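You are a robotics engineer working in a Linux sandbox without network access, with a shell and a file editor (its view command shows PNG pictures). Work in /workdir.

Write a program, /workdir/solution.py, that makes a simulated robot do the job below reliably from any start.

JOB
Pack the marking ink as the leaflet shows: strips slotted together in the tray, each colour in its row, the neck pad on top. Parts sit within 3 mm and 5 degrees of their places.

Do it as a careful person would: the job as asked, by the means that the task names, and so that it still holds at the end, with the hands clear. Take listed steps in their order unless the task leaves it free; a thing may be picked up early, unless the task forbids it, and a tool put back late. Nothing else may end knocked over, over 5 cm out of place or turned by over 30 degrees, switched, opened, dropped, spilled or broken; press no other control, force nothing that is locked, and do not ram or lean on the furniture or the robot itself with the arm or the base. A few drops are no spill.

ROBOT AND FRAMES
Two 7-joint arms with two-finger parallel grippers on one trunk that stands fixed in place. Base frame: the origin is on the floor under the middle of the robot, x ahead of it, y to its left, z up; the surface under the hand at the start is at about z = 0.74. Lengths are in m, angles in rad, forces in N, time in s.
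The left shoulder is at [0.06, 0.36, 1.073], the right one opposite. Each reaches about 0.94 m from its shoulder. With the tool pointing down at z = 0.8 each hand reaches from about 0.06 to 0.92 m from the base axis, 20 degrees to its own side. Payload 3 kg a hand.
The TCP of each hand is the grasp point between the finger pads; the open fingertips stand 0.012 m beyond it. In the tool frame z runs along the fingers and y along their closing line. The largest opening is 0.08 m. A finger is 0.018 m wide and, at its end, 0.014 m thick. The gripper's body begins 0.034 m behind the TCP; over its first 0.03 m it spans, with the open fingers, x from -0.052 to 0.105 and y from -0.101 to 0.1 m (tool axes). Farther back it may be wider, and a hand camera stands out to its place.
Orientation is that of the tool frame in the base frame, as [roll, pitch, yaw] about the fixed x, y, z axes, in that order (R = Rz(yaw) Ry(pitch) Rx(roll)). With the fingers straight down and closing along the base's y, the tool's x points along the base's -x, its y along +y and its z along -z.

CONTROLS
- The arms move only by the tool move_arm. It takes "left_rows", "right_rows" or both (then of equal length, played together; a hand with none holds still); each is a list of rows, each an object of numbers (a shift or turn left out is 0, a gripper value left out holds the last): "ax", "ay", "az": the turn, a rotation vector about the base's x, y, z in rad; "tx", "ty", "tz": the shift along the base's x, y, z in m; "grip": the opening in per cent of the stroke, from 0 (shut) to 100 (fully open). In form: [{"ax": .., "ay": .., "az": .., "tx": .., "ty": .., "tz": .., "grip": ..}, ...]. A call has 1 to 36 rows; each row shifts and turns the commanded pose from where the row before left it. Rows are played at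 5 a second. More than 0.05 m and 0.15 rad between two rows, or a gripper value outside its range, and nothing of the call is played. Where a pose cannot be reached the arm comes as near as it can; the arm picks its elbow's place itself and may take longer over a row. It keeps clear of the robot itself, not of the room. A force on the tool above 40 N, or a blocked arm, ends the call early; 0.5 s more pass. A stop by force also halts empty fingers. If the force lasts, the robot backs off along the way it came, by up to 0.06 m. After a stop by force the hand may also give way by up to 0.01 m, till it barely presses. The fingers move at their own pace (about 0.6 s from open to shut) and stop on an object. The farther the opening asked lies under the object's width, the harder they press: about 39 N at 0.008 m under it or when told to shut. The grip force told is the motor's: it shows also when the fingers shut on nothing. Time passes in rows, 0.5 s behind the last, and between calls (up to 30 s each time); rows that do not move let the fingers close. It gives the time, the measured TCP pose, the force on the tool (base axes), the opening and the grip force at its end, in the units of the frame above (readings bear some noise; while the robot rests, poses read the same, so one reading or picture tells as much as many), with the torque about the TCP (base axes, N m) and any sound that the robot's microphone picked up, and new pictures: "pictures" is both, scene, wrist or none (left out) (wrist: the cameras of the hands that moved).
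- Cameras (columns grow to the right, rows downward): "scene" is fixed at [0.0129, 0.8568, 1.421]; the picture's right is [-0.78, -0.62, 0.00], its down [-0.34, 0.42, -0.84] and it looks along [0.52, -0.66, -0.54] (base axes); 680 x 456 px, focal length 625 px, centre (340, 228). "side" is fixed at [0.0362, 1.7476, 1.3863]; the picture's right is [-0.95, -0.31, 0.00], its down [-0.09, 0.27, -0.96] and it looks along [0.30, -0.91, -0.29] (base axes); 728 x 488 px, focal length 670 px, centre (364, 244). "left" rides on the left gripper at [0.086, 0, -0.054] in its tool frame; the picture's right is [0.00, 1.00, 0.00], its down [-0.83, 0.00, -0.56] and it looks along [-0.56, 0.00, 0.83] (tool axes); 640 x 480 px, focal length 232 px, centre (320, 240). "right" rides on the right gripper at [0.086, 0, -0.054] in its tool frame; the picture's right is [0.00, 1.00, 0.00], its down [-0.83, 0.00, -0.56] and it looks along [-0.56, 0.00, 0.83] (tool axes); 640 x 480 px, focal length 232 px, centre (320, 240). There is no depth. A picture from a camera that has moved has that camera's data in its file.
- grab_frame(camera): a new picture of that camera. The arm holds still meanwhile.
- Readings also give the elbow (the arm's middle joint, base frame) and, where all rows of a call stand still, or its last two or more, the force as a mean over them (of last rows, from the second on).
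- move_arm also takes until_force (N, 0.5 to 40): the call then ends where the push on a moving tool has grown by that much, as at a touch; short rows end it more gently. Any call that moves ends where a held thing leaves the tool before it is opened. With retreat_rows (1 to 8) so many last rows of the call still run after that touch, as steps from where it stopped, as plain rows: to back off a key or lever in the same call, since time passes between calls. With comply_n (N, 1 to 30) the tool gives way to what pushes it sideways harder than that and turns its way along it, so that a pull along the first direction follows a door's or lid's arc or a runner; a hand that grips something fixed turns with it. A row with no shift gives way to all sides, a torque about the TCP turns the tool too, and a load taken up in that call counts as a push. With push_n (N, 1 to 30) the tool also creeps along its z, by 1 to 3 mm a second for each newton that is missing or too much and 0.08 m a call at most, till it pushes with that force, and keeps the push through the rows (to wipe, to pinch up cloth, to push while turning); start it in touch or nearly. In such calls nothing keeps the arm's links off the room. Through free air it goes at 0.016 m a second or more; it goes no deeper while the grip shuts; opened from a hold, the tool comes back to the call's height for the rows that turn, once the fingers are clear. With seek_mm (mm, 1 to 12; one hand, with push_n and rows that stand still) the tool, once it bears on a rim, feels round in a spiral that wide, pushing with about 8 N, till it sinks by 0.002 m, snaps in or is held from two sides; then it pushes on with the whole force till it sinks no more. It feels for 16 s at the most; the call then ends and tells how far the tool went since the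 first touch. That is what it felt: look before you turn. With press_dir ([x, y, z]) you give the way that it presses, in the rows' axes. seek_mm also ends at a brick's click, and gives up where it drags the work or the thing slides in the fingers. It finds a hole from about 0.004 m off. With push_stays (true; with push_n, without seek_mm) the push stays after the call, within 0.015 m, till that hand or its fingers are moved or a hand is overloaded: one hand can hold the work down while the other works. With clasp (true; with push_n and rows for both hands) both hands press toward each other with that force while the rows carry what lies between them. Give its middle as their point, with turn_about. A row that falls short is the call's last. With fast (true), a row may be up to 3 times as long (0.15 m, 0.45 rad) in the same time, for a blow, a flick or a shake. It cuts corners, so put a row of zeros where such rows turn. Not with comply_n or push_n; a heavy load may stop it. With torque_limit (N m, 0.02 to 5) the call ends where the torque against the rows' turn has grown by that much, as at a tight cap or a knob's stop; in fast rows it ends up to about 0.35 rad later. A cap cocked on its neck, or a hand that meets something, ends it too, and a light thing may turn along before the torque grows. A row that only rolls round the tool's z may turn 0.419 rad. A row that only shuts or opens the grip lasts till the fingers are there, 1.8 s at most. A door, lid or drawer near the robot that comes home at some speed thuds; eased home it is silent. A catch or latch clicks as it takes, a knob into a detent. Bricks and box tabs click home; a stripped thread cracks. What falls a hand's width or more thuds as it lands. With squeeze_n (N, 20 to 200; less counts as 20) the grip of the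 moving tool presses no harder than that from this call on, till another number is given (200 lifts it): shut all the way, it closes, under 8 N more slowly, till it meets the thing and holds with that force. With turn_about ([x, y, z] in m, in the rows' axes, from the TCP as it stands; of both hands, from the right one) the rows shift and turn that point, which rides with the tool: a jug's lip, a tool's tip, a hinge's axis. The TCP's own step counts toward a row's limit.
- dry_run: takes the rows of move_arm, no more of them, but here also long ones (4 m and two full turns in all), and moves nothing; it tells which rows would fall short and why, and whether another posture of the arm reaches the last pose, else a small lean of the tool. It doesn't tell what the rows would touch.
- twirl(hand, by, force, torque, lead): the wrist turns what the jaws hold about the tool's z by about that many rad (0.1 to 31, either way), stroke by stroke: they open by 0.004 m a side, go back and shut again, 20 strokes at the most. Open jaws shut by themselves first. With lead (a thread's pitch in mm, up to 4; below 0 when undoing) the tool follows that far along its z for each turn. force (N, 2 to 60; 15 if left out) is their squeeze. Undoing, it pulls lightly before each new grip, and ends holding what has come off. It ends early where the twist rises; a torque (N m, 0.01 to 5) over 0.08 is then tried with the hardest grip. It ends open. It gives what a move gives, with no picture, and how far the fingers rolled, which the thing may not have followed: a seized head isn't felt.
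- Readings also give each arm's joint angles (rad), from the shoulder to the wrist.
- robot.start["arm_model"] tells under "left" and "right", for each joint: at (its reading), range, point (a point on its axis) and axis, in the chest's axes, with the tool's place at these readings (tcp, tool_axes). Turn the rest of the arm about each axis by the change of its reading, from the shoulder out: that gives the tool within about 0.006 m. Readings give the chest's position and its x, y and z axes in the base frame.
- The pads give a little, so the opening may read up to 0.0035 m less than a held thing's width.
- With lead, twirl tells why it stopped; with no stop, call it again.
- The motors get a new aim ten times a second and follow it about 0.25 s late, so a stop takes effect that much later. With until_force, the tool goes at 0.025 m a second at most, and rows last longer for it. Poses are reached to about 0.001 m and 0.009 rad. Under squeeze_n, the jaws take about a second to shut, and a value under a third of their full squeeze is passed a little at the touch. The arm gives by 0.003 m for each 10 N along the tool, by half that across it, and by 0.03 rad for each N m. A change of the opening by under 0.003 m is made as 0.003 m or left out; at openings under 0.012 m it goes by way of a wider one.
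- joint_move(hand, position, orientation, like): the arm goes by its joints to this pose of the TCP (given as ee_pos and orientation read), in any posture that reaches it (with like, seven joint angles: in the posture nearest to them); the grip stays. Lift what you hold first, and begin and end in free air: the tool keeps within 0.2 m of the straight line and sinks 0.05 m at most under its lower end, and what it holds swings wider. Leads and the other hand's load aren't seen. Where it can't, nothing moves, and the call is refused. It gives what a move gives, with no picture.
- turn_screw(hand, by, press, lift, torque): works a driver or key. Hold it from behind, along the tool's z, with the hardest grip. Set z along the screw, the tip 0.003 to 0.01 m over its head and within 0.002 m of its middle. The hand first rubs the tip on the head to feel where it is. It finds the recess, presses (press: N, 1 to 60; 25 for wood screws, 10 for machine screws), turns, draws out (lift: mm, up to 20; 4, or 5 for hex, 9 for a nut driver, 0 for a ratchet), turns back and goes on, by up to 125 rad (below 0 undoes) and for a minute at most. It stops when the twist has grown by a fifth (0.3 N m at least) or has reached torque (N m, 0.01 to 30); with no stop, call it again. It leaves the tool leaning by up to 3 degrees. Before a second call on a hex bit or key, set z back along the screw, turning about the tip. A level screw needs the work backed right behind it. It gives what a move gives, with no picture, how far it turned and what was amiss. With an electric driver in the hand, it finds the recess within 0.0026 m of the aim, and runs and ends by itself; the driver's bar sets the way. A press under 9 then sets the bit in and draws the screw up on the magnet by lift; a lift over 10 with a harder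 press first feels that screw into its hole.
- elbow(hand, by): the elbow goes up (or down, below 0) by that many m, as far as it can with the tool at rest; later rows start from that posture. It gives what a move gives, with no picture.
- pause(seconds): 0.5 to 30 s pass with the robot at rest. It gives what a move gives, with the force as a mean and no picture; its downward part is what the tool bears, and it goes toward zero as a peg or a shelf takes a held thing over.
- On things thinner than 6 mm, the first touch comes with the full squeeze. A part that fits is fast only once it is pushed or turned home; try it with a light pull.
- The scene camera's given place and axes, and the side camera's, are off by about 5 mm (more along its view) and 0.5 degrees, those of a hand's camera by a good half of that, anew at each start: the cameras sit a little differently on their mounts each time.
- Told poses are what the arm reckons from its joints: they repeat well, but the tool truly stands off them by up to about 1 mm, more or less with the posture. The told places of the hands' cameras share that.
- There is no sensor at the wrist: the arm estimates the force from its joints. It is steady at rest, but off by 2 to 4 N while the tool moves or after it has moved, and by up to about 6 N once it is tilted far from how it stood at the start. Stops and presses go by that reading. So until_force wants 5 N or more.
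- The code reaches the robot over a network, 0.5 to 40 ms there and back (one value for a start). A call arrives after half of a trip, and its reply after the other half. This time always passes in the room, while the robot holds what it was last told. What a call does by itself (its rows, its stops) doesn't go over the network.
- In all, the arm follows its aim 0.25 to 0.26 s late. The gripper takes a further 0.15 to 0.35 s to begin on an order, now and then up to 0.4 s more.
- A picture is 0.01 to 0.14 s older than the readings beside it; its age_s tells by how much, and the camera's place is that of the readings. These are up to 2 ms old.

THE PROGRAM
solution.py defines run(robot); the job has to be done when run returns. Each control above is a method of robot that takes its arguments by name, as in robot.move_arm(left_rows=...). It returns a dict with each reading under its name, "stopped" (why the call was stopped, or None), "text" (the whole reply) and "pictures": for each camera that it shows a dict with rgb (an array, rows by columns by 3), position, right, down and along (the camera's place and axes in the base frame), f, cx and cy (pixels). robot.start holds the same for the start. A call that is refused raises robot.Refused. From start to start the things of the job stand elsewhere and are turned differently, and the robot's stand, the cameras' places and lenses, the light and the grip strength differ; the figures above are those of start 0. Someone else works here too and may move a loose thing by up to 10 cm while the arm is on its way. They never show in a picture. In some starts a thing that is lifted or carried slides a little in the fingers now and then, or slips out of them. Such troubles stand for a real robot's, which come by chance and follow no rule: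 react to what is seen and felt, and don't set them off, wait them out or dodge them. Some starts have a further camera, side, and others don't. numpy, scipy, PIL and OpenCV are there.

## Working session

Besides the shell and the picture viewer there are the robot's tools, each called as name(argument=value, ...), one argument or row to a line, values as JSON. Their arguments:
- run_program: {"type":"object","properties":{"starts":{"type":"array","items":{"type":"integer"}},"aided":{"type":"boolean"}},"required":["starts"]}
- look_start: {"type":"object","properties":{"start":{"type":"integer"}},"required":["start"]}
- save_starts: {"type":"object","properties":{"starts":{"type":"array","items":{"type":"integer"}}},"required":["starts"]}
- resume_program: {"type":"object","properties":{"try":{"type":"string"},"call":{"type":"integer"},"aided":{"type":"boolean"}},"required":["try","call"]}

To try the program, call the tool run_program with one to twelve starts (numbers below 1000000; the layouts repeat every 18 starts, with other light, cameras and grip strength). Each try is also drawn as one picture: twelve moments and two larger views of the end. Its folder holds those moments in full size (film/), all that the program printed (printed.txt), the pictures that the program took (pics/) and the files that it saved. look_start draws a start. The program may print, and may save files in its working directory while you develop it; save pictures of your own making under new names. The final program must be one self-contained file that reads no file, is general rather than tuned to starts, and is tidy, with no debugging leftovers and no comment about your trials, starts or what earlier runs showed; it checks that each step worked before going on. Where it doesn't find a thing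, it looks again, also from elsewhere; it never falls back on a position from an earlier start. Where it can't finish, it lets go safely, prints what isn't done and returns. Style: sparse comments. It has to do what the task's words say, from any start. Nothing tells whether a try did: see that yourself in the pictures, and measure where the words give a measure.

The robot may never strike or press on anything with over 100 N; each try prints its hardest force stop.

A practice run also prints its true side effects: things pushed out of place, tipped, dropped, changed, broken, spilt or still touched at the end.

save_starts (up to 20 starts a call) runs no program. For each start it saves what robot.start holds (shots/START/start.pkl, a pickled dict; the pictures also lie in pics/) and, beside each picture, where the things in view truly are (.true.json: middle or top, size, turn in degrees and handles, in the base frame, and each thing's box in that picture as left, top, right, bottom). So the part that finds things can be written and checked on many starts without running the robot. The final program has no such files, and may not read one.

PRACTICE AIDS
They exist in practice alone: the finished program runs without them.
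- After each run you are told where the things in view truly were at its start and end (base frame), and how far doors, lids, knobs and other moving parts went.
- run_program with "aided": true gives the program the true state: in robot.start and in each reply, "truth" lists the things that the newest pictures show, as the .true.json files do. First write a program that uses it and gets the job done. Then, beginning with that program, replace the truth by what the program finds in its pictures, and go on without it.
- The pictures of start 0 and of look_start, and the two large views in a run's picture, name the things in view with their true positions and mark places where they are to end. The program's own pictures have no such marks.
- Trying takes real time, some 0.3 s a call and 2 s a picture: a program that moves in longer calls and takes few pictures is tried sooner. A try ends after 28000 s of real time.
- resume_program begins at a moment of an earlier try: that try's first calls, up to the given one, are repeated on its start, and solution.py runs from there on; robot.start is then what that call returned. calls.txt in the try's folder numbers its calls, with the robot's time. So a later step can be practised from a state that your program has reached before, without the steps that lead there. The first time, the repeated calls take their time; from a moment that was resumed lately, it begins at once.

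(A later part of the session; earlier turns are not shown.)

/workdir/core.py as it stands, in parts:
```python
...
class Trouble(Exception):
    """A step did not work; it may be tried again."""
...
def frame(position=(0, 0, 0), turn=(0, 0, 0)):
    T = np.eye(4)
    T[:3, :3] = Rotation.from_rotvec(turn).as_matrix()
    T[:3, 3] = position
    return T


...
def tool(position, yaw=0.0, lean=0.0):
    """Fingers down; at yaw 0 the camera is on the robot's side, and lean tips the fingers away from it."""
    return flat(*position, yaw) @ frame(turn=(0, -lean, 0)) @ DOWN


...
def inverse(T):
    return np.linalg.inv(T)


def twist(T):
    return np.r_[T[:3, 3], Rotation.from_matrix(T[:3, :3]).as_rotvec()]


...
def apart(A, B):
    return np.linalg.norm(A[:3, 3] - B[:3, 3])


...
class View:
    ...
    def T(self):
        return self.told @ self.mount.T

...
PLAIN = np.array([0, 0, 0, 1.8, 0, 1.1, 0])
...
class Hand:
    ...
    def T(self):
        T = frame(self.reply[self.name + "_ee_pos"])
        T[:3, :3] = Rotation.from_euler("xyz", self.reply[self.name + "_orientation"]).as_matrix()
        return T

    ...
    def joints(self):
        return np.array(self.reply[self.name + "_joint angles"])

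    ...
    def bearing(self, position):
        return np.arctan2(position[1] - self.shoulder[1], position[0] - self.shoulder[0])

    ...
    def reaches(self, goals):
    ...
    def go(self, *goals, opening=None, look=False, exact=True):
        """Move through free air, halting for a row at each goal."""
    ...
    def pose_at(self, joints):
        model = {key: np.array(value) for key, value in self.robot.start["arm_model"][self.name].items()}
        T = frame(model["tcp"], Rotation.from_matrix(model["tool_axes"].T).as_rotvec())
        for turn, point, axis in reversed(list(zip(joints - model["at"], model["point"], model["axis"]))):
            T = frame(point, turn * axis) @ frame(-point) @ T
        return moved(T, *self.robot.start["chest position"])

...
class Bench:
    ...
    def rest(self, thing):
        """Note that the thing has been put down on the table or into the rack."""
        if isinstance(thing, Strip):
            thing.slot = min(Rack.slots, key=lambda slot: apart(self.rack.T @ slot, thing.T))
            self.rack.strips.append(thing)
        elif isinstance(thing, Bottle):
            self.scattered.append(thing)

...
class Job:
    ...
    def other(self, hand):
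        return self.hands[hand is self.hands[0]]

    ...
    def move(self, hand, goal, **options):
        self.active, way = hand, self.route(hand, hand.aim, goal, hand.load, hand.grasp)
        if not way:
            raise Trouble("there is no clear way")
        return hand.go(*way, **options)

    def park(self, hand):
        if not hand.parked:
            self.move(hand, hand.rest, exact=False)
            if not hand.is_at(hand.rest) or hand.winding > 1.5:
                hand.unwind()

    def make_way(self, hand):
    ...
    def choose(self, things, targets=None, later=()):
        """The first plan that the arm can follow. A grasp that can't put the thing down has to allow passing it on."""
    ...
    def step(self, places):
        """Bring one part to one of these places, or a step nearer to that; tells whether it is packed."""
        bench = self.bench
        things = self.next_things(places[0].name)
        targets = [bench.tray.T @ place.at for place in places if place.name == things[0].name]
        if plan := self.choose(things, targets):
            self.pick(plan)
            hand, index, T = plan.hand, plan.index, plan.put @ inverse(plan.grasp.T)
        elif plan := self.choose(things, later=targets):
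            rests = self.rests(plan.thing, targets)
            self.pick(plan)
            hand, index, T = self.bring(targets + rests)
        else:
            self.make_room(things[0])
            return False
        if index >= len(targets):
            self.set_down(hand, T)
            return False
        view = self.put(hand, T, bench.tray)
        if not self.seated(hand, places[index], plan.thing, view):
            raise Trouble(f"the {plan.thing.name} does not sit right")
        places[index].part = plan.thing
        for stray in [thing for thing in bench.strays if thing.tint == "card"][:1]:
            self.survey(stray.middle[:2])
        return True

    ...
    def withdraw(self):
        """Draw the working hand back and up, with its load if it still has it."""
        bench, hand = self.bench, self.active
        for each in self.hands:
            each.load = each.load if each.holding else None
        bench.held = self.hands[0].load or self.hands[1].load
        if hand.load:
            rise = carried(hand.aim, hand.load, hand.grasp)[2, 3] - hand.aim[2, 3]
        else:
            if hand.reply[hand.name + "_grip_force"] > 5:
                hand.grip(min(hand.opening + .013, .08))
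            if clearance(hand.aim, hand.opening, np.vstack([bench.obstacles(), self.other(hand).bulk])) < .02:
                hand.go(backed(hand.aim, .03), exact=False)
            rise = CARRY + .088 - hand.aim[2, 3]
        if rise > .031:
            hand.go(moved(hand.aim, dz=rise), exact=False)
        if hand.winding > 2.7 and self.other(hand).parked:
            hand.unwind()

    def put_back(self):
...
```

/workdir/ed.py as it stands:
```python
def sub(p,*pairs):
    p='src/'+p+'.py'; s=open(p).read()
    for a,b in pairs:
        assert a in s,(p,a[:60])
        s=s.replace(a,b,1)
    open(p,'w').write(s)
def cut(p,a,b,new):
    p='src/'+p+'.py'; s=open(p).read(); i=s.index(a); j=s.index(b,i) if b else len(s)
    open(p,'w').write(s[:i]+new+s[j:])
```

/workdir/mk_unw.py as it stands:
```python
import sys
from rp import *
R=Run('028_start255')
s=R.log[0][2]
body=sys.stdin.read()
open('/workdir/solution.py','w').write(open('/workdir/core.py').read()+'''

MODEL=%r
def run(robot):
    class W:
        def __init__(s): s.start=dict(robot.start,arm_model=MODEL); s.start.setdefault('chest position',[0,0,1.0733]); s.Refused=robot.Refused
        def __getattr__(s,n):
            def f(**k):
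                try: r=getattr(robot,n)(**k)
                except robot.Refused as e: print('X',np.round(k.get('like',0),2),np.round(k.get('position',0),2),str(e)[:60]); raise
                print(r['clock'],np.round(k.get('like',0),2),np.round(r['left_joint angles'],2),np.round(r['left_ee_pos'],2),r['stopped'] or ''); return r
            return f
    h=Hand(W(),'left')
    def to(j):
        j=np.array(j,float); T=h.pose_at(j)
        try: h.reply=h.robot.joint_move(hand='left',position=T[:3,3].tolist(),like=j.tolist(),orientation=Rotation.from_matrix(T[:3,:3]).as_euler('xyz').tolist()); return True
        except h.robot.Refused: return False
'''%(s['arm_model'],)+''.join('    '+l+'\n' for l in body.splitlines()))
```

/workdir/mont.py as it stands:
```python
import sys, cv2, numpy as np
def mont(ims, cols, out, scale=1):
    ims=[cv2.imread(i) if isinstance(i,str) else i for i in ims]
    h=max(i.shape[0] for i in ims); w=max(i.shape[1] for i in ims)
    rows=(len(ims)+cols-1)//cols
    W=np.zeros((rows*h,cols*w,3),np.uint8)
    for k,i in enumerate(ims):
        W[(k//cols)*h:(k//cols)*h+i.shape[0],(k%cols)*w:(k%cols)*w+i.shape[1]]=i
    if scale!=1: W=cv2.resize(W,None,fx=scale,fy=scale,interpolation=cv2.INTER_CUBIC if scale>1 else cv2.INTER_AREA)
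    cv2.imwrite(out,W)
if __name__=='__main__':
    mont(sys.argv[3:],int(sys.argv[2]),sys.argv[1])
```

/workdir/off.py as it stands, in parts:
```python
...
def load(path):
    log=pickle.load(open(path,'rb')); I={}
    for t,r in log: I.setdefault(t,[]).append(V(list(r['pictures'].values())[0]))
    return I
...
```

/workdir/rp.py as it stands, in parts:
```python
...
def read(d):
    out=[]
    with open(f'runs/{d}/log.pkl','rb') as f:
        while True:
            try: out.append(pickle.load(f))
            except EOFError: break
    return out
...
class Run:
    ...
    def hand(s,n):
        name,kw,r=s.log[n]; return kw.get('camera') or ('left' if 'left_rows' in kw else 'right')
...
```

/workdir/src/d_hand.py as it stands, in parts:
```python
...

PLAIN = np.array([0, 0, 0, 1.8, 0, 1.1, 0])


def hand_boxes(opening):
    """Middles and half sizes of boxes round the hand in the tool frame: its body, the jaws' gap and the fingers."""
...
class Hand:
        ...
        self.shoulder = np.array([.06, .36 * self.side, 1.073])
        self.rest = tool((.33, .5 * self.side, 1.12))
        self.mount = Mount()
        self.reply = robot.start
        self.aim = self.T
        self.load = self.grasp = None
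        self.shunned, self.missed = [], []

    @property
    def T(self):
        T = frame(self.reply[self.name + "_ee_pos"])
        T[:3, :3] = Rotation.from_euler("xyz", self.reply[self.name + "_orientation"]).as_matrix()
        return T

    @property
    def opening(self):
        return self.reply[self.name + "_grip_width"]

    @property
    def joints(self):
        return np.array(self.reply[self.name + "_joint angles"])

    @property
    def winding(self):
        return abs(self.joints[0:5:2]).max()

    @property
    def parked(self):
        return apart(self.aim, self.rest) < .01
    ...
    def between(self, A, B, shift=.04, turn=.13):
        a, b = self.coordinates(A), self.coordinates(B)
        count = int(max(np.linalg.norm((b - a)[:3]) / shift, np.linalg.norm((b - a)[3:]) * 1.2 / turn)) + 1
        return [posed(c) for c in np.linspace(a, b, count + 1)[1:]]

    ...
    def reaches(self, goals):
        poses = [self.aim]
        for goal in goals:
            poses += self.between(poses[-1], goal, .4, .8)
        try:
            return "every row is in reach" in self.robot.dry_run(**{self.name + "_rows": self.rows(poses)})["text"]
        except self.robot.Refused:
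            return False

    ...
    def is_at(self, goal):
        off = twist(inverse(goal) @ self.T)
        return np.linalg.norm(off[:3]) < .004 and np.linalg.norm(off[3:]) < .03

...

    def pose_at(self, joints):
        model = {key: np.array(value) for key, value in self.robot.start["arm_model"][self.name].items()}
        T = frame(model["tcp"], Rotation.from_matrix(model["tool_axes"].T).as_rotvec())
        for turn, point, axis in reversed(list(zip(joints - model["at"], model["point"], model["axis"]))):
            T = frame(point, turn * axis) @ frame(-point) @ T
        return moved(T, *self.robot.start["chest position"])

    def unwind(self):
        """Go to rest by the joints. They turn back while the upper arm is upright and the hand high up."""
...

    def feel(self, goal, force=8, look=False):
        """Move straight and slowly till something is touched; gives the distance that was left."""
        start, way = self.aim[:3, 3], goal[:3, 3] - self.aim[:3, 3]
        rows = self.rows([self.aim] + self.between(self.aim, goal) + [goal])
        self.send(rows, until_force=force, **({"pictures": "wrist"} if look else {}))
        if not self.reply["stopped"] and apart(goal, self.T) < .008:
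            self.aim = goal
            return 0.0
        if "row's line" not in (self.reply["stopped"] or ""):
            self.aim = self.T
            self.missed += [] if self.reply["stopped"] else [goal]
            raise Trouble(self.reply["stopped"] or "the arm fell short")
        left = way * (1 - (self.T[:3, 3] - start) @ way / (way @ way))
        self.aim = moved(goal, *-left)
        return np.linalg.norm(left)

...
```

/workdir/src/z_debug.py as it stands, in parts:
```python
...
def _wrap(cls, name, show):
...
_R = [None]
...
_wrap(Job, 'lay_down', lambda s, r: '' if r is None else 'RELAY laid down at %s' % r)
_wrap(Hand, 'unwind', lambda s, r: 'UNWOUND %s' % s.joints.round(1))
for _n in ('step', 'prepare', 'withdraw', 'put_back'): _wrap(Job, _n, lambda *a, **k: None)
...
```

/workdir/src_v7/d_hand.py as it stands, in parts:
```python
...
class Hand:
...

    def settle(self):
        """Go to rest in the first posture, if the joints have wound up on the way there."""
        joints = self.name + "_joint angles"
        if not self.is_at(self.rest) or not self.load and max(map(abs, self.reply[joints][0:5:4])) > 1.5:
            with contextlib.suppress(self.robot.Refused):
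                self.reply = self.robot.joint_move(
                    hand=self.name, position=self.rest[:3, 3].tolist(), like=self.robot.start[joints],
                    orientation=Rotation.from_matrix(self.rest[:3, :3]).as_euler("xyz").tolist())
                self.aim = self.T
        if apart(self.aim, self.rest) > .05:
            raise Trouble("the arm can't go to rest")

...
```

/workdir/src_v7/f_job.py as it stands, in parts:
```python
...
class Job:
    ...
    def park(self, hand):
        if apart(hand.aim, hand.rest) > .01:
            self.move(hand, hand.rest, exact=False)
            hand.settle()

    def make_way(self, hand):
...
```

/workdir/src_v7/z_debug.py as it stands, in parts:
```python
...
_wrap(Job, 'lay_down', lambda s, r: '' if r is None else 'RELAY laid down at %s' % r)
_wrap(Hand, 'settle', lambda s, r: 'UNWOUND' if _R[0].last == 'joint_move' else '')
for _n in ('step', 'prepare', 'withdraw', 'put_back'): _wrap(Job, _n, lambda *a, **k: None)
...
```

resume_program(
  try="028_start255",
  call=203,
  aided=true,
)

```text
start 255: the program ran to its end; ended at 424 s after 8 calls; force stops 0; side effects: ip black1 is still touched; picture: runs/030_start255/film.png
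truly, at the start (base frame, m): bottle tray middle [0.747, 0.008, 0.775], turned 91.0 degrees; long strip middle [0.756, 0.256, 0.785], turned -101.0 degrees; long strip middle [0.795, 0.248, 0.785], turned -101.0 degrees; short strip middle [0.638, 0.278, 0.785], turned -101.0 degrees; short strip middle [0.677, 0.271, 0.785], turned -101.0 degrees; short strip middle [0.717, 0.263, 0.785], turned -101.0 degrees; black marking ink bottle middle [0.819, -0.318, 0.788], turned 95.0 degrees; black marking ink bottle middle [0.468, -0.314, 0.788], turned -71.0 degrees; black marking ink bottle middle [0.663, -0.312, 0.788], turned 111.0 degrees; blue marking ink bottle middle [0.754, -0.222, 0.788], turned -138.0 degrees; blue marking ink bottle middle [0.682, -0.396, 0.788], turned -55.0 degrees; blue marking ink bottle middle [0.441, -0.146, 0.788], turned 95.0 degrees; red marking ink bottle middle [0.584, -0.161, 0.788], turned 175.0 degrees; red marking ink bottle middle [0.515, -0.155, 0.788], turned 156.0 degrees; red marking ink bottle middle [0.416, -0.233, 0.788], turned 112.0 degrees; green marking ink bottle middle [0.825, -0.235, 0.788], turned 32.0 degrees
truly, at the end (base frame, m): bottle tray middle [0.751, 0.006, 0.775], turned 92.0 degrees; long strip middle [0.775, 0.008, 0.777], turned -88.0 degrees; long strip middle [0.728, 0.006, 0.777], turned -88.0 degrees; short strip middle [0.753, -0.04, 0.777], turned -178.0 degrees; short strip middle [0.751, 0.007, 0.777], turned 2.0 degrees; short strip middle [0.749, 0.054, 0.777], turned 2.0 degrees; black marking ink bottle middle [0.747, 0.078, 0.792], turned -173.0 degrees; black marking ink bottle middle [0.754, 0.412, 1.291], turned 112.0 degrees; black marking ink bottle middle [0.702, 0.076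, 0.792], turned 136.0 degrees; blue marking ink bottle middle [0.754, -0.222, 0.788], turned -138.0 degrees; blue marking ink bottle middle [0.682, -0.396, 0.788], turned -55.0 degrees; blue marking ink bottle middle [0.605, 0.126, 0.788], turned 110.0 degrees; red marking ink bottle middle [0.585, -0.161, 0.788], turned 175.0 degrees; red marking ink bottle middle [0.512, -0.159, 0.788], turned 152.0 degrees; red marking ink bottle middle [0.416, -0.233, 0.788], turned 112.0 degrees; green marking ink bottle middle [0.825, -0.235, 0.788], turned 32.0 degrees
414.1 [-2.86  0.    2.86  1.8  -2.05 -0.57  0.13] [-2.72  0.    2.72  1.8  -2.05 -0.57  0.14] [0.64 0.19 1.27] 
415.4 [-2.42  0.    2.42  1.8  -2.05 -0.57  0.14] [-2.72 -0.    2.72  1.79 -2.05 -0.57  0.14] [0.64 0.19 1.27] 
416.5 [-2.72 -0.    2.72  1.79 -2.05 -0.27  0.14] [-2.68  0.    2.67  1.81 -2.02 -0.27  0.11] [0.69 0.23 1.28] 
417.7 [-2.68  0.    2.67  1.81 -1.72 -0.27  0.11] [-2.64 -0.    2.64  1.79 -1.75 -0.27  0.14] [0.7  0.22 1.32] 
420.2 [-1.64 -0.    1.64  1.79 -1.75 -0.27  0.14] [-2.64  0.    2.64  1.8  -1.74 -0.27  0.13] [0.7  0.22 1.32] 
421.9 [-2.64  0.    2.64  1.8  -1.74  0.53  0.13] [-2.5   0.    2.5   1.8  -1.74  0.53  0.13] [0.75 0.39 1.34] 
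423.7 [-2.5   0.    2.5   1.8  -0.94  0.53  0.13] [-2.41  0.    2.42  1.79 -0.94  0.54  0.13] [0.75 0.38 1.32] 
X [0.  0.  0.  1.8 0.  1.1 0. ] [0.67 0.36 1.2 ] it found no way there; nothing moved
```

```bash
cd /workdir && python mk_unw.py <<'E'
to([-2.7,-.2,2.7,1.8,-2.05,-.5,.13])
to([-2.5,-.2,2.5,1.8,-1,.5,.13])
to([-2.5,-.2,2.5,1.8,0,1.1,.13])
for j in ([0,.2,0,1.8,0,1.1,0],[0,-.2,0,1.8,0,1.1,0],[0,.4,0,1.4,0,1.1,0],[0,-.5,0,2,0,1.1,0],[-1.5,-.2,1.5,1.8,0,1.1,0],[-.7,-.2,.7,1.8,0,1.1,0],[0,-.2,0,1.8,0,1.1,0]):
    to(j)
E
```

```text
(no output)
```

resume_program(
  try="028_start255",
  call=203,
  aided=true,
)

```text
start 255: the program ran to its end; ended at 414 s after 10 calls; force stops 0; side effects: ip black1 is still touched; picture: runs/031_start255/film.png
truly, at the start (base frame, m): bottle tray middle [0.747, 0.008, 0.775], turned 91.0 degrees; long strip middle [0.756, 0.256, 0.785], turned -101.0 degrees; long strip middle [0.795, 0.248, 0.785], turned -101.0 degrees; short strip middle [0.638, 0.278, 0.785], turned -101.0 degrees; short strip middle [0.677, 0.271, 0.785], turned -101.0 degrees; short strip middle [0.717, 0.263, 0.785], turned -101.0 degrees; black marking ink bottle middle [0.819, -0.318, 0.788], turned 95.0 degrees; black marking ink bottle middle [0.468, -0.314, 0.788], turned -71.0 degrees; black marking ink bottle middle [0.663, -0.312, 0.788], turned 111.0 degrees; blue marking ink bottle middle [0.754, -0.222, 0.788], turned -138.0 degrees; blue marking ink bottle middle [0.682, -0.396, 0.788], turned -55.0 degrees; blue marking ink bottle middle [0.441, -0.146, 0.788], turned 95.0 degrees; red marking ink bottle middle [0.584, -0.161, 0.788], turned 175.0 degrees; red marking ink bottle middle [0.515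, -0.155, 0.788], turned 156.0 degrees; red marking ink bottle middle [0.416, -0.233, 0.788], turned 112.0 degrees; green marking ink bottle middle [0.825, -0.235, 0.788], turned 32.0 degrees
truly, at the end (base frame, m): bottle tray middle [0.751, 0.006, 0.775], turned 92.0 degrees; long strip middle [0.775, 0.008, 0.777], turned -88.0 degrees; long strip middle [0.728, 0.006, 0.777], turned -88.0 degrees; short strip middle [0.753, -0.04, 0.777], turned -178.0 degrees; short strip middle [0.751, 0.007, 0.777], turned 2.0 degrees; short strip middle [0.749, 0.054, 0.777], turned 2.0 degrees; black marking ink bottle middle [0.747, 0.078, 0.792], turned -173.0 degrees; black marking ink bottle middle [0.713, 0.202, 1.134], turned -14.0 degrees; black marking ink bottle middle [0.702, 0.076, 0.792], turned 136.0 degrees; blue marking ink bottle middle [0.754, -0.222, 0.788], turned -138.0 degrees; blue marking ink bottle middle [0.682, -0.396, 0.788], turned -55.0 degrees; blue marking ink bottle middle [0.605, 0.126, 0.788], turned 110.0 degrees; red marking ink bottle middle [0.585, -0.161, 0.788], turned 175.0 degrees; red marking ink bottle middle [0.512, -0.159, 0.788], turned 152.0 degrees; red marking ink bottle middle [0.416, -0.233, 0.788], turned 112.0 degrees; green marking ink bottle middle [0.825, -0.235, 0.788], turned 32.0 degrees
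414.3 [-2.7  -0.2   2.7   1.8  -2.05 -0.5   0.13] [-2.55 -0.22  2.52  1.81 -1.98 -0.53  0.08] [0.68 0.19 1.15] 
X [-2.5  -0.2   2.5   1.8  -1.    0.5   0.13] [0.78 0.36 1.21] it found no way there; nothing moved
X [-2.5  -0.2   2.5   1.8   0.    1.1   0.13] [0.68 0.35 1.1 ] it found no way there; nothing moved
X [0.  0.2 0.  1.8 0.  1.1 0. ] [0.68 0.36 1.08] it found no way there; nothing moved
X [ 0.  -0.2  0.   1.8  0.   1.1  0. ] [0.63 0.36 1.32] it found no way there; nothing moved
X [0.  0.4 0.  1.4 0.  1.1 0. ] [0.79 0.36 1.15] it found no way there; nothing moved
X [ 0.  -0.5  0.   2.   0.   1.1  0. ] [0.54 0.36 1.37] it found no way there; nothing moved
X [-1.5 -0.2  1.5  1.8  0.   1.1  0. ] [0.67 0.33 1.21] it found no way there; nothing moved
X [-0.7 -0.2  0.7  1.8  0.   1.1  0. ] [0.64 0.34 1.29] it found no way there; nothing moved
X [ 0.  -0.2  0.   1.8  0.   1.1  0. ] [0.63 0.36 1.32] it found no way there; nothing moved
```

```bash
cd /workdir && python mk_unw.py <<'E'
j=h.joints; j[:4]=-j[2],-.3,j[2],1.8; to(j)
j=h.joints; j[5]=1.1; to(j)
j=h.joints; j[4]=j[6]=0; to(j)
to([0,-.3,0,1.8,0,1.1,0]) or to([0,.3,0,1.8,0,1.1,0]) or to([-1.2,-.3,1.2,1.8,0,1.1,0])
to([0,-.8,0,2.6,0,1.3,0])
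E
```

```text
(no output)
```

resume_program(
  try="028_start255",
  call=203,
  aided=true,
)

```text
start 255: the program ran to its end; ended at 414 s after 7 calls; force stops 0; side effects: ip black1 is still touched; picture: runs/032_start255/film.png
truly, at the start (base frame, m): bottle tray middle [0.747, 0.008, 0.775], turned 91.0 degrees; long strip middle [0.756, 0.256, 0.785], turned -101.0 degrees; long strip middle [0.795, 0.248, 0.785], turned -101.0 degrees; short strip middle [0.638, 0.278, 0.785], turned -101.0 degrees; short strip middle [0.677, 0.271, 0.785], turned -101.0 degrees; short strip middle [0.717, 0.263, 0.785], turned -101.0 degrees; black marking ink bottle middle [0.819, -0.318, 0.788], turned 95.0 degrees; black marking ink bottle middle [0.468, -0.314, 0.788], turned -71.0 degrees; black marking ink bottle middle [0.663, -0.312, 0.788], turned 111.0 degrees; blue marking ink bottle middle [0.754, -0.222, 0.788], turned -138.0 degrees; blue marking ink bottle middle [0.682, -0.396, 0.788], turned -55.0 degrees; blue marking ink bottle middle [0.441, -0.146, 0.788], turned 95.0 degrees; red marking ink bottle middle [0.584, -0.161, 0.788], turned 175.0 degrees; red marking ink bottle middle [0.515, -0.155, 0.788], turned 156.0 degrees; red marking ink bottle middle [0.416, -0.233, 0.788], turned 112.0 degrees; green marking ink bottle middle [0.825, -0.235, 0.788], turned 32.0 degrees
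truly, at the end (base frame, m): bottle tray middle [0.751, 0.006, 0.775], turned 92.0 degrees; long strip middle [0.775, 0.008, 0.777], turned -88.0 degrees; long strip middle [0.728, 0.006, 0.777], turned -88.0 degrees; short strip middle [0.753, -0.04, 0.777], turned -178.0 degrees; short strip middle [0.751, 0.007, 0.777], turned 2.0 degrees; short strip middle [0.749, 0.054, 0.777], turned 2.0 degrees; black marking ink bottle middle [0.747, 0.078, 0.792], turned -173.0 degrees; black marking ink bottle middle [0.703, 0.193, 1.065], turned -9.0 degrees; black marking ink bottle middle [0.702, 0.076, 0.792], turned 136.0 degrees; blue marking ink bottle middle [0.754, -0.222, 0.788], turned -138.0 degrees; blue marking ink bottle middle [0.682, -0.396, 0.788], turned -55.0 degrees; blue marking ink bottle middle [0.605, 0.126, 0.788], turned 110.0 degrees; red marking ink bottle middle [0.585, -0.161, 0.788], turned 175.0 degrees; red marking ink bottle middle [0.512, -0.159, 0.788], turned 152.0 degrees; red marking ink bottle middle [0.416, -0.233, 0.788], turned 112.0 degrees; green marking ink bottle middle [0.825, -0.235, 0.788], turned 32.0 degrees
414.2 [-2.86 -0.3   2.86  1.8  -2.05 -0.57  0.13] [-2.85 -0.3   2.85  1.8  -2.04 -0.57  0.13] [0.67 0.18 1.08] 
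X [-2.85 -0.3   2.85  1.8  -2.04  1.1   0.13] [0.79 0.47 1.22] it found no way there; nothing moved
X [-2.85 -0.3   2.85  1.8   0.   -0.57  0.  ] [0.81 0.33 1.33] it found no way there; nothing moved
X [ 0.  -0.3  0.   1.8  0.   1.1  0. ] [0.6  0.36 1.38] it found no way there; nothing moved
X [0.  0.3 0.  1.8 0.  1.1 0. ] [0.68 0.36 1.02] it found no way there; nothing moved
X [-1.2 -0.3  1.2  1.8  0.   1.1  0. ] [0.65 0.32 1.26] it found no way there; nothing moved
X [ 0.  -0.8  0.   2.6  0.   1.3  0. ] [0.38 0.36 1.14] it found no way there; nothing moved
```

```bash
cd /workdir && python mk_unw.py <<'E'
now=h.joints
up=np.r_[-now[2],-.3,now[2],1.8,now[4:]]
mid=np.r_[up[:4],0,1.1,0]
for a,b in ((now,up),(up,mid),(mid,[0,-.3,0,2.1,0,1.1,0]),([0,-.3,0,2.1,0,1.1,0],[0,-.8,0,2.6,0,1.3,0])):
    for j in np.linspace(a,b,int(abs(np.array(a)-b).max()/.45)+2)[1:]: to(j)
E
```

```text
(no output)
```

resume_program(
  try="028_start255",
  call=203,
  aided=true,
)

```text
start 255: the program ran to its end; ended at 417 s after 15 calls; force stops 0; side effects: ip black1 is still touched; picture: runs/033_start255/film.png
truly, at the start (base frame, m): bottle tray middle [0.747, 0.008, 0.775], turned 91.0 degrees; long strip middle [0.756, 0.256, 0.785], turned -101.0 degrees; long strip middle [0.795, 0.248, 0.785], turned -101.0 degrees; short strip middle [0.638, 0.278, 0.785], turned -101.0 degrees; short strip middle [0.677, 0.271, 0.785], turned -101.0 degrees; short strip middle [0.717, 0.263, 0.785], turned -101.0 degrees; black marking ink bottle middle [0.819, -0.318, 0.788], turned 95.0 degrees; black marking ink bottle middle [0.468, -0.314, 0.788], turned -71.0 degrees; black marking ink bottle middle [0.663, -0.312, 0.788], turned 111.0 degrees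; blue marking ink bottle middle [0.754, -0.222, 0.788], turned -138.0 degrees; blue marking ink bottle middle [0.682, -0.396, 0.788], turned -55.0 degrees; blue marking ink bottle middle [0.441, -0.146, 0.788], turned 95.0 degrees; red marking ink bottle middle [0.584, -0.161, 0.788], turned 175.0 degrees; red marking ink bottle middle [0.515, -0.155, 0.788], turned 156.0 degrees; red marking ink bottle middle [0.416, -0.233, 0.788], turned 112.0 degrees; green marking ink bottle middle [0.825, -0.235, 0.788], turned 32.0 degrees
truly, at the end (base frame, m): bottle tray middle [0.751, 0.006, 0.775], turned 92.0 degrees; long strip middle [0.775, 0.008, 0.777], turned -88.0 degrees; long strip middle [0.728, 0.006, 0.777], turned -88.0 degrees; short strip middle [0.753, -0.04, 0.777], turned -178.0 degrees; short strip middle [0.751, 0.007, 0.777], turned 2.0 degrees; short strip middle [0.749, 0.054, 0.777], turned 2.0 degrees; black marking ink bottle middle [0.747, 0.078, 0.792], turned -173.0 degrees; black marking ink bottle middle [0.784, 0.233, 1.108], turned 27.0 degrees; black marking ink bottle middle [0.702, 0.076, 0.792], turned 136.0 degrees; blue marking ink bottle middle [0.754, -0.222, 0.788], turned -138.0 degrees; blue marking ink bottle middle [0.682, -0.396, 0.788], turned -55.0 degrees; blue marking ink bottle middle [0.605, 0.126, 0.788], turned 110.0 degrees; red marking ink bottle middle [0.585, -0.161, 0.788], turned 175.0 degrees; red marking ink bottle middle [0.512, -0.159, 0.788], turned 152.0 degrees; red marking ink bottle middle [0.416, -0.233, 0.788], turned 112.0 degrees; green marking ink bottle middle [0.825, -0.235, 0.788], turned 32.0 degrees
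414.2 [-2.86 -0.3   2.86  1.8  -2.05 -0.57  0.13] [-2.85 -0.3   2.85  1.8  -2.04 -0.57  0.13] [0.67 0.18 1.08] 
416.4 [-2.86 -0.3   2.86  1.8  -1.64 -0.24  0.11] [-2.51 -0.36  2.44  1.81 -1.5  -0.35  0.08] [0.75 0.21 1.12] 
X [-2.86 -0.3   2.86  1.8  -1.23  0.1   0.08] [0.8  0.28 1.14] it found no way there; nothing moved
X [-2.86 -0.3   2.86  1.8  -0.82  0.43  0.05] [0.8  0.35 1.12] it found no way there; nothing moved
X [-2.86 -0.3   2.86  1.8  -0.41  0.77  0.03] [0.75 0.38 1.07] it found no way there; nothing moved
X [-2.86 -0.3   2.86  1.8   0.    1.1   0.  ] [0.68 0.36 1.02] it found no way there; nothing moved
X [-2.45 -0.3   2.45  1.84  0.    1.1   0.  ] [0.67 0.35 1.04] it found no way there; nothing moved
X [-2.04 -0.3   2.04  1.89  0.    1.1   0.  ] [0.66 0.35 1.07] it found no way there; nothing moved
X [-1.63 -0.3   1.63  1.93  0.    1.1   0.  ] [0.64 0.34 1.12] it found no way there; nothing moved
X [-1.23 -0.3   1.23  1.97  0.    1.1   0.  ] [0.62 0.34 1.17] it found no way there; nothing moved
X [-0.82 -0.3   0.82  2.01  0.    1.1   0.  ] [0.6  0.34 1.21] it found no way there; nothing moved
X [-0.41 -0.3   0.41  2.06  0.    1.1   0.  ] [0.58 0.35 1.22] it found no way there; nothing moved
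X [ 0.  -0.3  0.   2.1  0.   1.1  0. ] [0.57 0.36 1.21] it found no way there; nothing moved
X [ 0.   -0.55  0.    2.35  0.    1.2   0.  ] [0.47 0.36 1.19] it found no way there; nothing moved
X [ 0.  -0.8  0.   2.6  0.   1.3  0. ] [0.38 0.36 1.14] it found no way there; nothing moved
```

```bash
cd /workdir && cat > t83.py <<'E'
import re
from rp import *
R=Run('028_start255')
class Rb: start=R.log[0][2]
h=Hand(Rb,'left')
for d in ('029','030','031','032','033'):
    cur=np.array(R.log[203][2]['left_joint angles']); k=0
    for l in open(f'runs/{d}_start255/printed.txt'):
        a=[np.array([float(x) for x in re.split('[ ,]+',m.strip())]) for m in re.findall(r'\[([-0-9., ]+)\]',l)]
        if not a or len(a[0])!=7: continue
        ok=l[0]!='X'; A,B=h.pose_at(cur),h.pose_at(a[0]); D=B@inverse(A)
        k=0 if ok else k+1
        if k<3: print(d,'ok' if ok else 'X ','rot %.2f tilt %.2f dist %.2f toolz %.2f -> %.2f dz %.2f'%(np.linalg.norm(twist(D)[3:]),np.arccos(min(D[2,2],1)),apart(A,B),np.arccos(-A[2,2]),np.arccos(-B[2,2]),B[2,3]-A[2,3]),B[:3,3].round(2))
        if ok: cur=a[1]
E
python t83.py; python - <<'E'
import pickle,numpy as np
o=pickle.load(open('/workdir/joints.pkl','rb'));k=0
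for d,(rows,m) in o.items():
    for a,b in zip(rows,rows[1:]):
        if b[1]=='joint_move':
            k+=1
            if k%7==0: print(d,np.round(a[5],1),np.round(b[5],1))
E
```

```text
029 ok rot 0.19 tilt 0.15 dist 0.15 toolz 0.66 -> 0.81 dz 0.13 [0.67 0.05 1.04]
029 ok rot 0.19 tilt 0.15 dist 0.14 toolz 0.82 -> 0.97 dz 0.12 [0.67 0.12 1.16]
029 ok rot 0.19 tilt 0.15 dist 0.13 toolz 0.97 -> 1.12 dz 0.11 [0.64 0.19 1.27]
030 ok rot 0.57 tilt 0.47 dist 0.41 toolz 0.66 -> 1.12 dz 0.36 [0.64 0.19 1.27]
030 ok rot 0.00 tilt 0.00 dist 0.00 toolz 1.12 -> 1.12 dz 0.00 [0.64 0.19 1.27]
030 ok rot 0.30 tilt 0.15 dist 0.07 toolz 1.13 -> 1.23 dz 0.01 [0.69 0.24 1.28]
030 ok rot 0.30 tilt 0.29 dist 0.04 toolz 1.22 -> 1.30 dz 0.04 [0.7  0.23 1.32]
030 ok rot 0.00 tilt 0.00 dist 0.00 toolz 1.31 -> 1.31 dz 0.00 [0.7  0.22 1.32]
030 ok rot 0.80 tilt 0.22 dist 0.18 toolz 1.30 -> 1.46 dz 0.02 [0.75 0.39 1.34]
030 ok rot 0.80 tilt 0.78 dist 0.02 toolz 1.46 -> 1.06 dz -0.02 [0.75 0.38 1.31]
030 X  rot 1.02 tilt 0.95 dist 0.14 toolz 1.07 -> 0.24 dz -0.12 [0.67 0.36 1.2 ]
031 ok rot 0.48 tilt 0.29 dist 0.32 toolz 0.66 -> 0.94 dz 0.23 [0.68 0.19 1.15]
031 X  rot 1.40 tilt 0.43 dist 0.20 toolz 0.94 -> 1.02 dz 0.06 [0.78 0.36 1.21]
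031 X  rot 2.38 tilt 0.86 dist 0.16 toolz 0.94 -> 0.14 dz -0.04 [0.68 0.35 1.1 ]
032 ok rot 0.38 tilt 0.17 dist 0.27 toolz 0.66 -> 0.84 dz 0.17 [0.67 0.19 1.08]
032 X  rot 1.67 tilt 1.06 dist 0.33 toolz 0.84 -> 1.76 dz 0.13 [0.79 0.47 1.22]
032 X  rot 1.93 tilt 1.57 dist 0.32 toolz 0.84 -> 1.62 dz 0.25 [0.81 0.33 1.33]
033 ok rot 0.38 tilt 0.17 dist 0.27 toolz 0.66 -> 0.84 dz 0.17 [0.67 0.19 1.08]
033 ok rot 0.50 tilt 0.22 dist 0.10 toolz 0.84 -> 1.03 dz 0.04 [0.75 0.21 1.13]
033 X  rot 0.50 tilt 0.15 dist 0.08 toolz 1.03 -> 1.03 dz 0.02 [0.8  0.28 1.14]
033 X  rot 0.99 tilt 0.34 dist 0.14 toolz 1.03 -> 0.84 dz -0.01 [0.8  0.35 1.12]
023_start207 [-2.5  1.3  2.4  2.6 -0.7  1.7  0.3] [-0.5 -0.8 -0.   2.7 -0.   1.3 -0.5]
025_start221 [-2.5  1.3  2.4  2.6 -0.7  1.7  0.3] [-0.1 -0.9 -0.3  2.7 -0.2  1.3 -0.3]
025_start226 [-2.5  1.3  2.4  2.6 -0.7  1.7  0.3] [-0.2 -0.8 -0.2  2.7 -0.1  1.3 -0.3]
026_start224 [-2.4  1.3  2.4  2.6 -0.8  1.7  0.3] [-0.5 -0.8 -0.   2.7 -0.   1.3 -0.5]
026_start231 [-2.5  1.3  2.4  2.6 -0.7  1.7  0.3] [-0.2 -0.8 -0.2  2.7 -0.1  1.3 -0.3]
028_start253 [-2.5  1.3  2.4  2.6 -0.7  1.7  0.3] [-0.5 -0.8  0.   2.7  0.   1.3 -0.5]
028_start256 [-2.5  1.3  2.4  2.6 -0.7  1.7  0.3] [-0.5 -0.8  0.   2.7 -0.   1.3 -0.5]
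028_start261 [ 2.   1.  -2.6  2.6  0.4  1.4 -0.9] [-0.2 -0.8 -0.2  2.7 -0.2  1.3 -0.3]
```

```bash
cd /workdir && python mk_unw.py <<'E'
def any_(T):
    try: h.reply=h.robot.joint_move(hand='left',position=T[:3,3].tolist(),orientation=Rotation.from_matrix(T[:3,:3]).as_euler('xyz').tolist()); return True
    except h.robot.Refused: return False
now=h.joints
up=np.r_[-now[2],-.3,now[2],1.8,now[4:]]
to(up)
if not (any_(h.rest) or any_(h.pose_at(PLAIN)) or any_(tool((.6,.25,1.1))) or any_(h.T)): pass
to([0,-.8,0,2.6,0,1.3,0])
print(robot.move_arm(left_rows=[{'grip':100}])['left_grip_width'])
to([0,-.8,0,2.6,0,1.3,0]) or to([0,-.3,0,2.1,0,1.1,0]) or to([-2.85,-.3,2.85,1.8,-2.04,1.1,.13])
E
```

```text
(no output)
```

resume_program(
  try="028_start255",
  call=203,
  aided=true,
)

```text
start 255: the program ran to its end; ended at 422 s after 8 calls; force stops 0; side effects: none; picture: runs/034_start255/film.png
truly, at the start (base frame, m): bottle tray middle [0.747, 0.008, 0.775], turned 91.0 degrees; long strip middle [0.756, 0.256, 0.785], turned -101.0 degrees; long strip middle [0.795, 0.248, 0.785], turned -101.0 degrees; short strip middle [0.638, 0.278, 0.785], turned -101.0 degrees; short strip middle [0.677, 0.271, 0.785], turned -101.0 degrees; short strip middle [0.717, 0.263, 0.785], turned -101.0 degrees; black marking ink bottle middle [0.819, -0.318, 0.788], turned 95.0 degrees; black marking ink bottle middle [0.468, -0.314, 0.788], turned -71.0 degrees; black marking ink bottle middle [0.663, -0.312, 0.788], turned 111.0 degrees; blue marking ink bottle middle [0.754, -0.222, 0.788], turned -138.0 degrees; blue marking ink bottle middle [0.682, -0.396, 0.788], turned -55.0 degrees; blue marking ink bottle middle [0.441, -0.146, 0.788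], turned 95.0 degrees; red marking ink bottle middle [0.584, -0.161, 0.788], turned 175.0 degrees; red marking ink bottle middle [0.515, -0.155, 0.788], turned 156.0 degrees; red marking ink bottle middle [0.416, -0.233, 0.788], turned 112.0 degrees; green marking ink bottle middle [0.825, -0.235, 0.788], turned 32.0 degrees
truly, at the end (base frame, m): bottle tray middle [0.751, 0.006, 0.775], turned 92.0 degrees; long strip middle [0.775, 0.007, 0.777], turned -88.0 degrees; long strip middle [0.728, 0.006, 0.777], turned -88.0 degrees; short strip middle [0.753, -0.041, 0.777], turned -178.0 degrees; short strip middle [0.751, 0.006, 0.777], turned 2.0 degrees; short strip middle [0.749, 0.053, 0.777], turned 2.0 degrees; black marking ink bottle middle [0.747, 0.078, 0.792], turned -173.0 degrees; black marking ink bottle middle [0.68, 0.138, 0.787], turned 12.0 degrees; black marking ink bottle middle [0.702, 0.075, 0.792], turned 136.0 degrees; blue marking ink bottle middle [0.754, -0.222, 0.788], turned -138.0 degrees; blue marking ink bottle middle [0.682, -0.396, 0.788], turned -55.0 degrees; blue marking ink bottle middle [0.605, 0.126, 0.788], turned 110.0 degrees; red marking ink bottle middle [0.585, -0.161, 0.788], turned 175.0 degrees; red marking ink bottle middle [0.512, -0.159, 0.788], turned 152.0 degrees; red marking ink bottle middle [0.416, -0.233, 0.788], turned 112.0 degrees; green marking ink bottle middle [0.825, -0.235, 0.788], turned 32.0 degrees
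414.2 [-2.86 -0.3   2.86  1.8  -2.05 -0.57  0.13] [-2.85 -0.3   2.85  1.8  -2.04 -0.57  0.13] [0.67 0.18 1.08] 
X 0 [0.33 0.5  1.12] it found no way there; nothing moved
X 0 [0.67 0.36 1.2 ] it found no way there; nothing moved
X 0 [0.6  0.25 1.1 ] it found no way there; nothing moved
X 0 [0.67 0.18 1.08] it found no way there; nothing moved
X [ 0.  -0.8  0.   2.6  0.   1.3  0. ] [0.38 0.36 1.14] it found no way there; nothing moved
0.0799
422.0 [ 0.  -0.8  0.   2.6  0.   1.3  0. ] [-0.  -0.8  0.   2.6  0.   1.3  0. ] [0.38 0.36 1.14]
```

```bash
cd /workdir && python - <<'E' | python mk_unw.py
from rp import *
R=Run('028_start255')
rows=R.log[203][1]['left_rows']
print('rows=%r'%rows)
print('''h.robot=robot; start=h.aim
G=start.copy()
for r in rows: G=frame(G[:3,3]+[r['tx'],r['ty'],r['tz']],[r['ax'],r['ay'],r['az']])@frame(-G[:3,3])@G
print(robot.dry_run(left_rows=rows)['text'][:150]); print(h.reaches([G]))
def show(t): print(t,h.joints.round(2),h.T[:3,3].round(3))
show('start'); h.go(G,exact=False); show('there'); h.go(start,exact=False); show('back')
print([h.reaches([T]) for T in (h.rest,tool((.5,.4,1.06),0,-.3),tool((.66,.46,1.06),-1.2,-.2),tool((.6,.2,.95),h.bearing((.6,.2))))])
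h.go(tool((.5,.4,1.06),0,-.3),exact=False); show('look'); h.go(h.rest,exact=False); show('rest')''')
E
```

```text
(no output)
```

resume_program(
  try="028_start255",
  call=202,
  aided=true,
)

```text
start 255: the program ran to its end; ended at 425 s after 10 calls; force stops 0; side effects: ip black1 is still touched; picture: runs/035_start255/film.png
truly, at the start (base frame, m): bottle tray middle [0.747, 0.008, 0.775], turned 91.0 degrees; long strip middle [0.756, 0.256, 0.785], turned -101.0 degrees; long strip middle [0.795, 0.248, 0.785], turned -101.0 degrees; short strip middle [0.638, 0.278, 0.785], turned -101.0 degrees; short strip middle [0.677, 0.271, 0.785], turned -101.0 degrees; short strip middle [0.717, 0.263, 0.785], turned -101.0 degrees; black marking ink bottle middle [0.819, -0.318, 0.788], turned 95.0 degrees; black marking ink bottle middle [0.468, -0.314, 0.788], turned -71.0 degrees; black marking ink bottle middle [0.663, -0.312, 0.788], turned 111.0 degrees; blue marking ink bottle middle [0.754, -0.222, 0.788], turned -138.0 degrees; blue marking ink bottle middle [0.682, -0.396, 0.788], turned -55.0 degrees; blue marking ink bottle middle [0.441, -0.146, 0.788], turned 95.0 degrees; red marking ink bottle middle [0.584, -0.161, 0.788], turned 175.0 degrees; red marking ink bottle middle [0.515, -0.155, 0.788], turned 156.0 degrees; red marking ink bottle middle [0.416, -0.233, 0.788], turned 112.0 degrees; green marking ink bottle middle [0.825, -0.235, 0.788], turned 32.0 degrees
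truly, at the end (base frame, m): bottle tray middle [0.751, 0.006, 0.775], turned 92.0 degrees; long strip middle [0.775, 0.008, 0.777], turned -88.0 degrees; long strip middle [0.728, 0.006, 0.777], turned -88.0 degrees; short strip middle [0.753, -0.04, 0.777], turned -178.0 degrees; short strip middle [0.751, 0.007, 0.777], turned 2.0 degrees; short strip middle [0.749, 0.054, 0.777], turned 2.0 degrees; black marking ink bottle middle [0.747, 0.078, 0.792], turned -173.0 degrees; black marking ink bottle middle [0.303, 0.5, 1.091], turned 102.0 degrees; black marking ink bottle middle [0.702, 0.076, 0.792], turned 136.0 degrees; blue marking ink bottle middle [0.754, -0.222, 0.788], turned -138.0 degrees; blue marking ink bottle middle [0.682, -0.396, 0.788], turned -55.0 degrees; blue marking ink bottle middle [0.605, 0.126, 0.788], turned 110.0 degrees; red marking ink bottle middle [0.585, -0.161, 0.788], turned 175.0 degrees; red marking ink bottle middle [0.512, -0.159, 0.788], turned 152.0 degrees; red marking ink bottle middle [0.416, -0.233, 0.788], turned 112.0 degrees; green marking ink bottle middle [0.825, -0.235, 0.788], turned 32.0 degrees
left hand would fall short: row 11, 12, 13, 14, 15, 16, 17, 18, 19, 20, 21 (row 11: joint 3, 6 at its end (1 is at the shoulder); short by 0.016 m and
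False
start [-1.41 -0.75  2.14  2.25 -0.56 -0.31 -1.87] [ 0.491 -0.104  0.882]
there [-2.55 -0.74  2.86  1.51 -2.04 -0.57  0.12] [ 0.635 -0.017  0.913]
back [-1.38 -0.82  2.04  2.19 -0.89 -0.35 -1.51] [ 0.492 -0.103  0.882]
[True, True, True, True]
look [-2.32  0.2   2.28  2.2  -0.16  1.38  0.05] [0.498 0.401 1.061]
rest [-2.52  1.24  2.39  2.6  -0.7   1.65  0.26] [0.33 0.5  1.12]
```

```bash
cd /workdir && cat > e2.py <<'E'
from ed import *
old=open('src_v7/d_hand.py').read()
settle=old[old.index('    def settle(self):'):old.index('    def feel(')]
cut('d_hand','    def pose_at(self, joints):','    def feel(',settle)
sub('d_hand',
('''PLAIN = np.array([0, 0, 0, 1.8, 0, 1.1, 0])


''',''),
('''    @property
    def joints(self):
        return np.array(self.reply[self.name + "_joint angles"])

    @property
    def winding(self):
        return abs(self.joints[0:5:2]).max()

    @property
    def parked(self):
        return apart(self.aim, self.rest) < .01

''',''),
('''        poses = [self.aim]
        for goal in goals:
            poses += self.between(poses[-1], goal, .4, .8)
        try:
''','''        """Try the way out, in rows as fine as one call allows."""
        for scale in (1, 1.3, 1.7, 2.2, 3, 4, 6):
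            poses = [self.aim]
            for goal in goals:
                poses += self.between(poses[-1], goal, .04 * scale, .13 * scale)
            if len(poses) <= 37:
                break
        try:
'''),
('max(map(abs, self.reply[joints][0:5:4])) > 1.5','max(map(abs, self.reply[joints][0:5:2])) > 1.5'),
)
sub('f_job',
('''            if not hand.is_at(hand.rest) or hand.winding > 1.5:
                hand.unwind()
''','''            hand.settle()
'''),
('''        if hand.winding > 2.7 and self.other(hand).parked:
            hand.unwind()
''',''),
('''        if not hand.parked:
''','''        if apart(hand.aim, hand.rest) > .01:
'''),
('''            raise Trouble("there is no clear way")
''','''            raise Trouble("there is no clear way")
        # A loaded arm that has run into its joints' ends can't be unwound.
        if hand.load and not hand.reaches(way):
            hand.missed.append(goal)
            raise Trouble("the arm would fall short")
'''),
('''        elif plan := self.choose(things, later=targets):
''','''        elif plan := self.choose(things, later=targets):
'''),
)
sub('z_debug',("_wrap(Hand, 'unwind', lambda s, r: 'UNWOUND %s' % s.joints.round(1))","_wrap(Hand, 'settle', lambda s, r: 'UNWOUND' if _R[0].last == 'joint_move' else '')"))
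E
python e2.py && python build.py && diff src_v7/d_hand.py src/d_hand.py | head -70; python - <<'E' | python mk_unw.py
from rp import *
R=Run('028_start258')
rows=R.log[377][1]['left_rows']
print('rows=%r'%rows)
print('''h.robot=robot; G=h.aim; goals=[]
for r in rows: G=frame(G[:3,3]+[r['tx'],r['ty'],r['tz']],[r['ax'],r['ay'],r['az']])@frame(-G[:3,3])@G; goals.append(G)
import time
t=time.time(); print(robot.dry_run(left_rows=rows)['text'][:50],time.time()-t); t=time.time(); print(h.reaches(goals),time.time()-t)
def show(t): print(t,h.joints.round(2) if 0 else h.reply['left_joint angles'],h.T[:3,3].round(3))
show('start'); h.reply=robot.joint_move(hand='left',position=h.rest[:3,3].tolist(),orientation=[np.pi,0,np.pi],like=[0,-.5,0,2.5,0,1.1,0]); show('reset'); print(h.reaches(goals))''')
E
```

```text
49c49
<         self.shunned = []
---
>         self.shunned, self.missed = [], []
99c99,101
<         if stretch > .711 or abs(turn) > 2.65 or T[2, 2] > -.17:
---
>         tried, missed = (sum(np.hypot(*(T - S)[:2, 3]) < .07 and abs(T - S)[:3, :3].max() < .3 for S in poses)
>                          for poses in (self.shunned, self.missed))
>         if stretch > .711 or abs(turn) > 2.65 or T[2, 2] > -.17 or missed > 1:
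101d102
<         tried = sum(np.hypot(*(T - S)[:2, 3]) < .07 and abs(T - S)[:3, :3].max() < .3 for S in self.shunned)
104c105
<                 + .5 * max(tried - 1, 0))
---
>                 + .5 * max(tried - 1, 0) + missed)
118,120c119,125
<         poses = [self.aim]
<         for goal in goals:
<             poses += self.between(poses[-1], goal, .4, .8)
---
>         """Try the way out, in rows as fine as one call allows."""
>         for scale in (1, 1.3, 1.7, 2.2, 3, 4, 6):
>             poses = [self.aim]
>             for goal in goals:
>                 poses += self.between(poses[-1], goal, .04 * scale, .13 * scale)
>             if len(poses) <= 37:
>                 break
155a161
>                 self.missed.append(goals[-1])
162c168
<         if not self.is_at(self.rest) or not self.load and max(map(abs, self.reply[joints][0:5:4])) > 1.5:
---
>         if not self.is_at(self.rest) or not self.load and max(map(abs, self.reply[joints][0:5:2])) > 1.5:
180a187
>             self.missed += [] if self.reply["stopped"] else [goal]
```

resume_program(
  try="028_start258",
  call=376,
  aided=true,
)

```text
start 258: the program ran to its end; ended at 697 s after 4 calls; force stops 0; side effects: none; picture: runs/036_start258/film.png
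truly, at the start (base frame, m): bottle tray middle [0.582, 0.04, 0.775], turned -91.0 degrees; long strip middle [0.504, 0.272, 0.785], turned -89.0 degrees; long strip middle [0.544, 0.273, 0.785], turned -89.0 degrees; short strip middle [0.384, 0.269, 0.785], turned -89.0 degrees; short strip middle [0.424, 0.27, 0.785], turned -89.0 degrees; short strip middle [0.464, 0.271, 0.785], turned -89.0 degrees; black marking ink bottle middle [0.64, -0.181, 0.788], turned 89.0 degrees; black marking ink bottle middle [0.483, -0.38, 0.788], turned -173.0 degrees; black marking ink bottle middle [0.389, -0.125, 0.788], turned 103.0 degrees; blue marking ink bottle middle [0.499, -0.153, 0.788], turned -124.0 degrees; blue marking ink bottle middle [0.7, -0.249, 0.788], turned 74.0 degrees; blue marking ink bottle middle [0.435, -0.304, 0.788], turned -86.0 degrees; red marking ink bottle middle [0.573, -0.241, 0.788], turned -36.0 degrees; red marking ink bottle middle [0.737, 0.084, 0.788], turned 30.0 degrees; red marking ink bottle middle [0.687, -0.443, 0.788], turned -172.0 degrees; green marking ink bottle middle [0.37, -0.269, 0.788], turned 157.0 degrees
truly, at the end (base frame, m): bottle tray middle [0.584, 0.038, 0.775], turned -91.0 degrees; long strip middle [0.561, 0.038, 0.777], turned -91.0 degrees; long strip middle [0.608, 0.037, 0.777], turned -91.0 degrees; short strip middle [0.584, -0.009, 0.777], turned 178.0 degrees; short strip middle [0.586, 0.084, 0.777], turned -1.0 degrees; short strip middle [0.584, 0.037, 0.777], turned 179.0 degrees; black marking ink bottle middle [0.539, 0.11, 0.792], turned 118.0 degrees; black marking ink bottle middle [0.632, 0.108, 0.792], turned -137.0 degrees; black marking ink bottle middle [0.586, 0.11, 0.792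], turned 110.0 degrees; blue marking ink bottle middle [0.631, 0.06, 0.792], turned -103.0 degrees; blue marking ink bottle middle [0.585, 0.061, 0.792], turned 111.0 degrees; blue marking ink bottle middle [0.538, 0.061, 0.792], turned -50.0 degrees; red marking ink bottle middle [0.584, 0.015, 0.792], turned -6.0 degrees; red marking ink bottle middle [0.63, 0.015, 0.792], turned 6.0 degrees; red marking ink bottle middle [0.537, 0.015, 0.792], turned -121.0 degrees; green marking ink bottle middle [0.37, -0.269, 0.788], turned 157.0 degrees
every row is in reach 0.4237689971923828
True 0.4858407974243164
start [0.867, -1.454, -0.805, 2.557, -0.836, 1.859, 0.442] [0.331 0.499 1.12 ]
reset [-0.239, -0.841, -0.192, 2.66, -0.147, 1.314, -0.328] [0.33  0.5   1.119]
True
```

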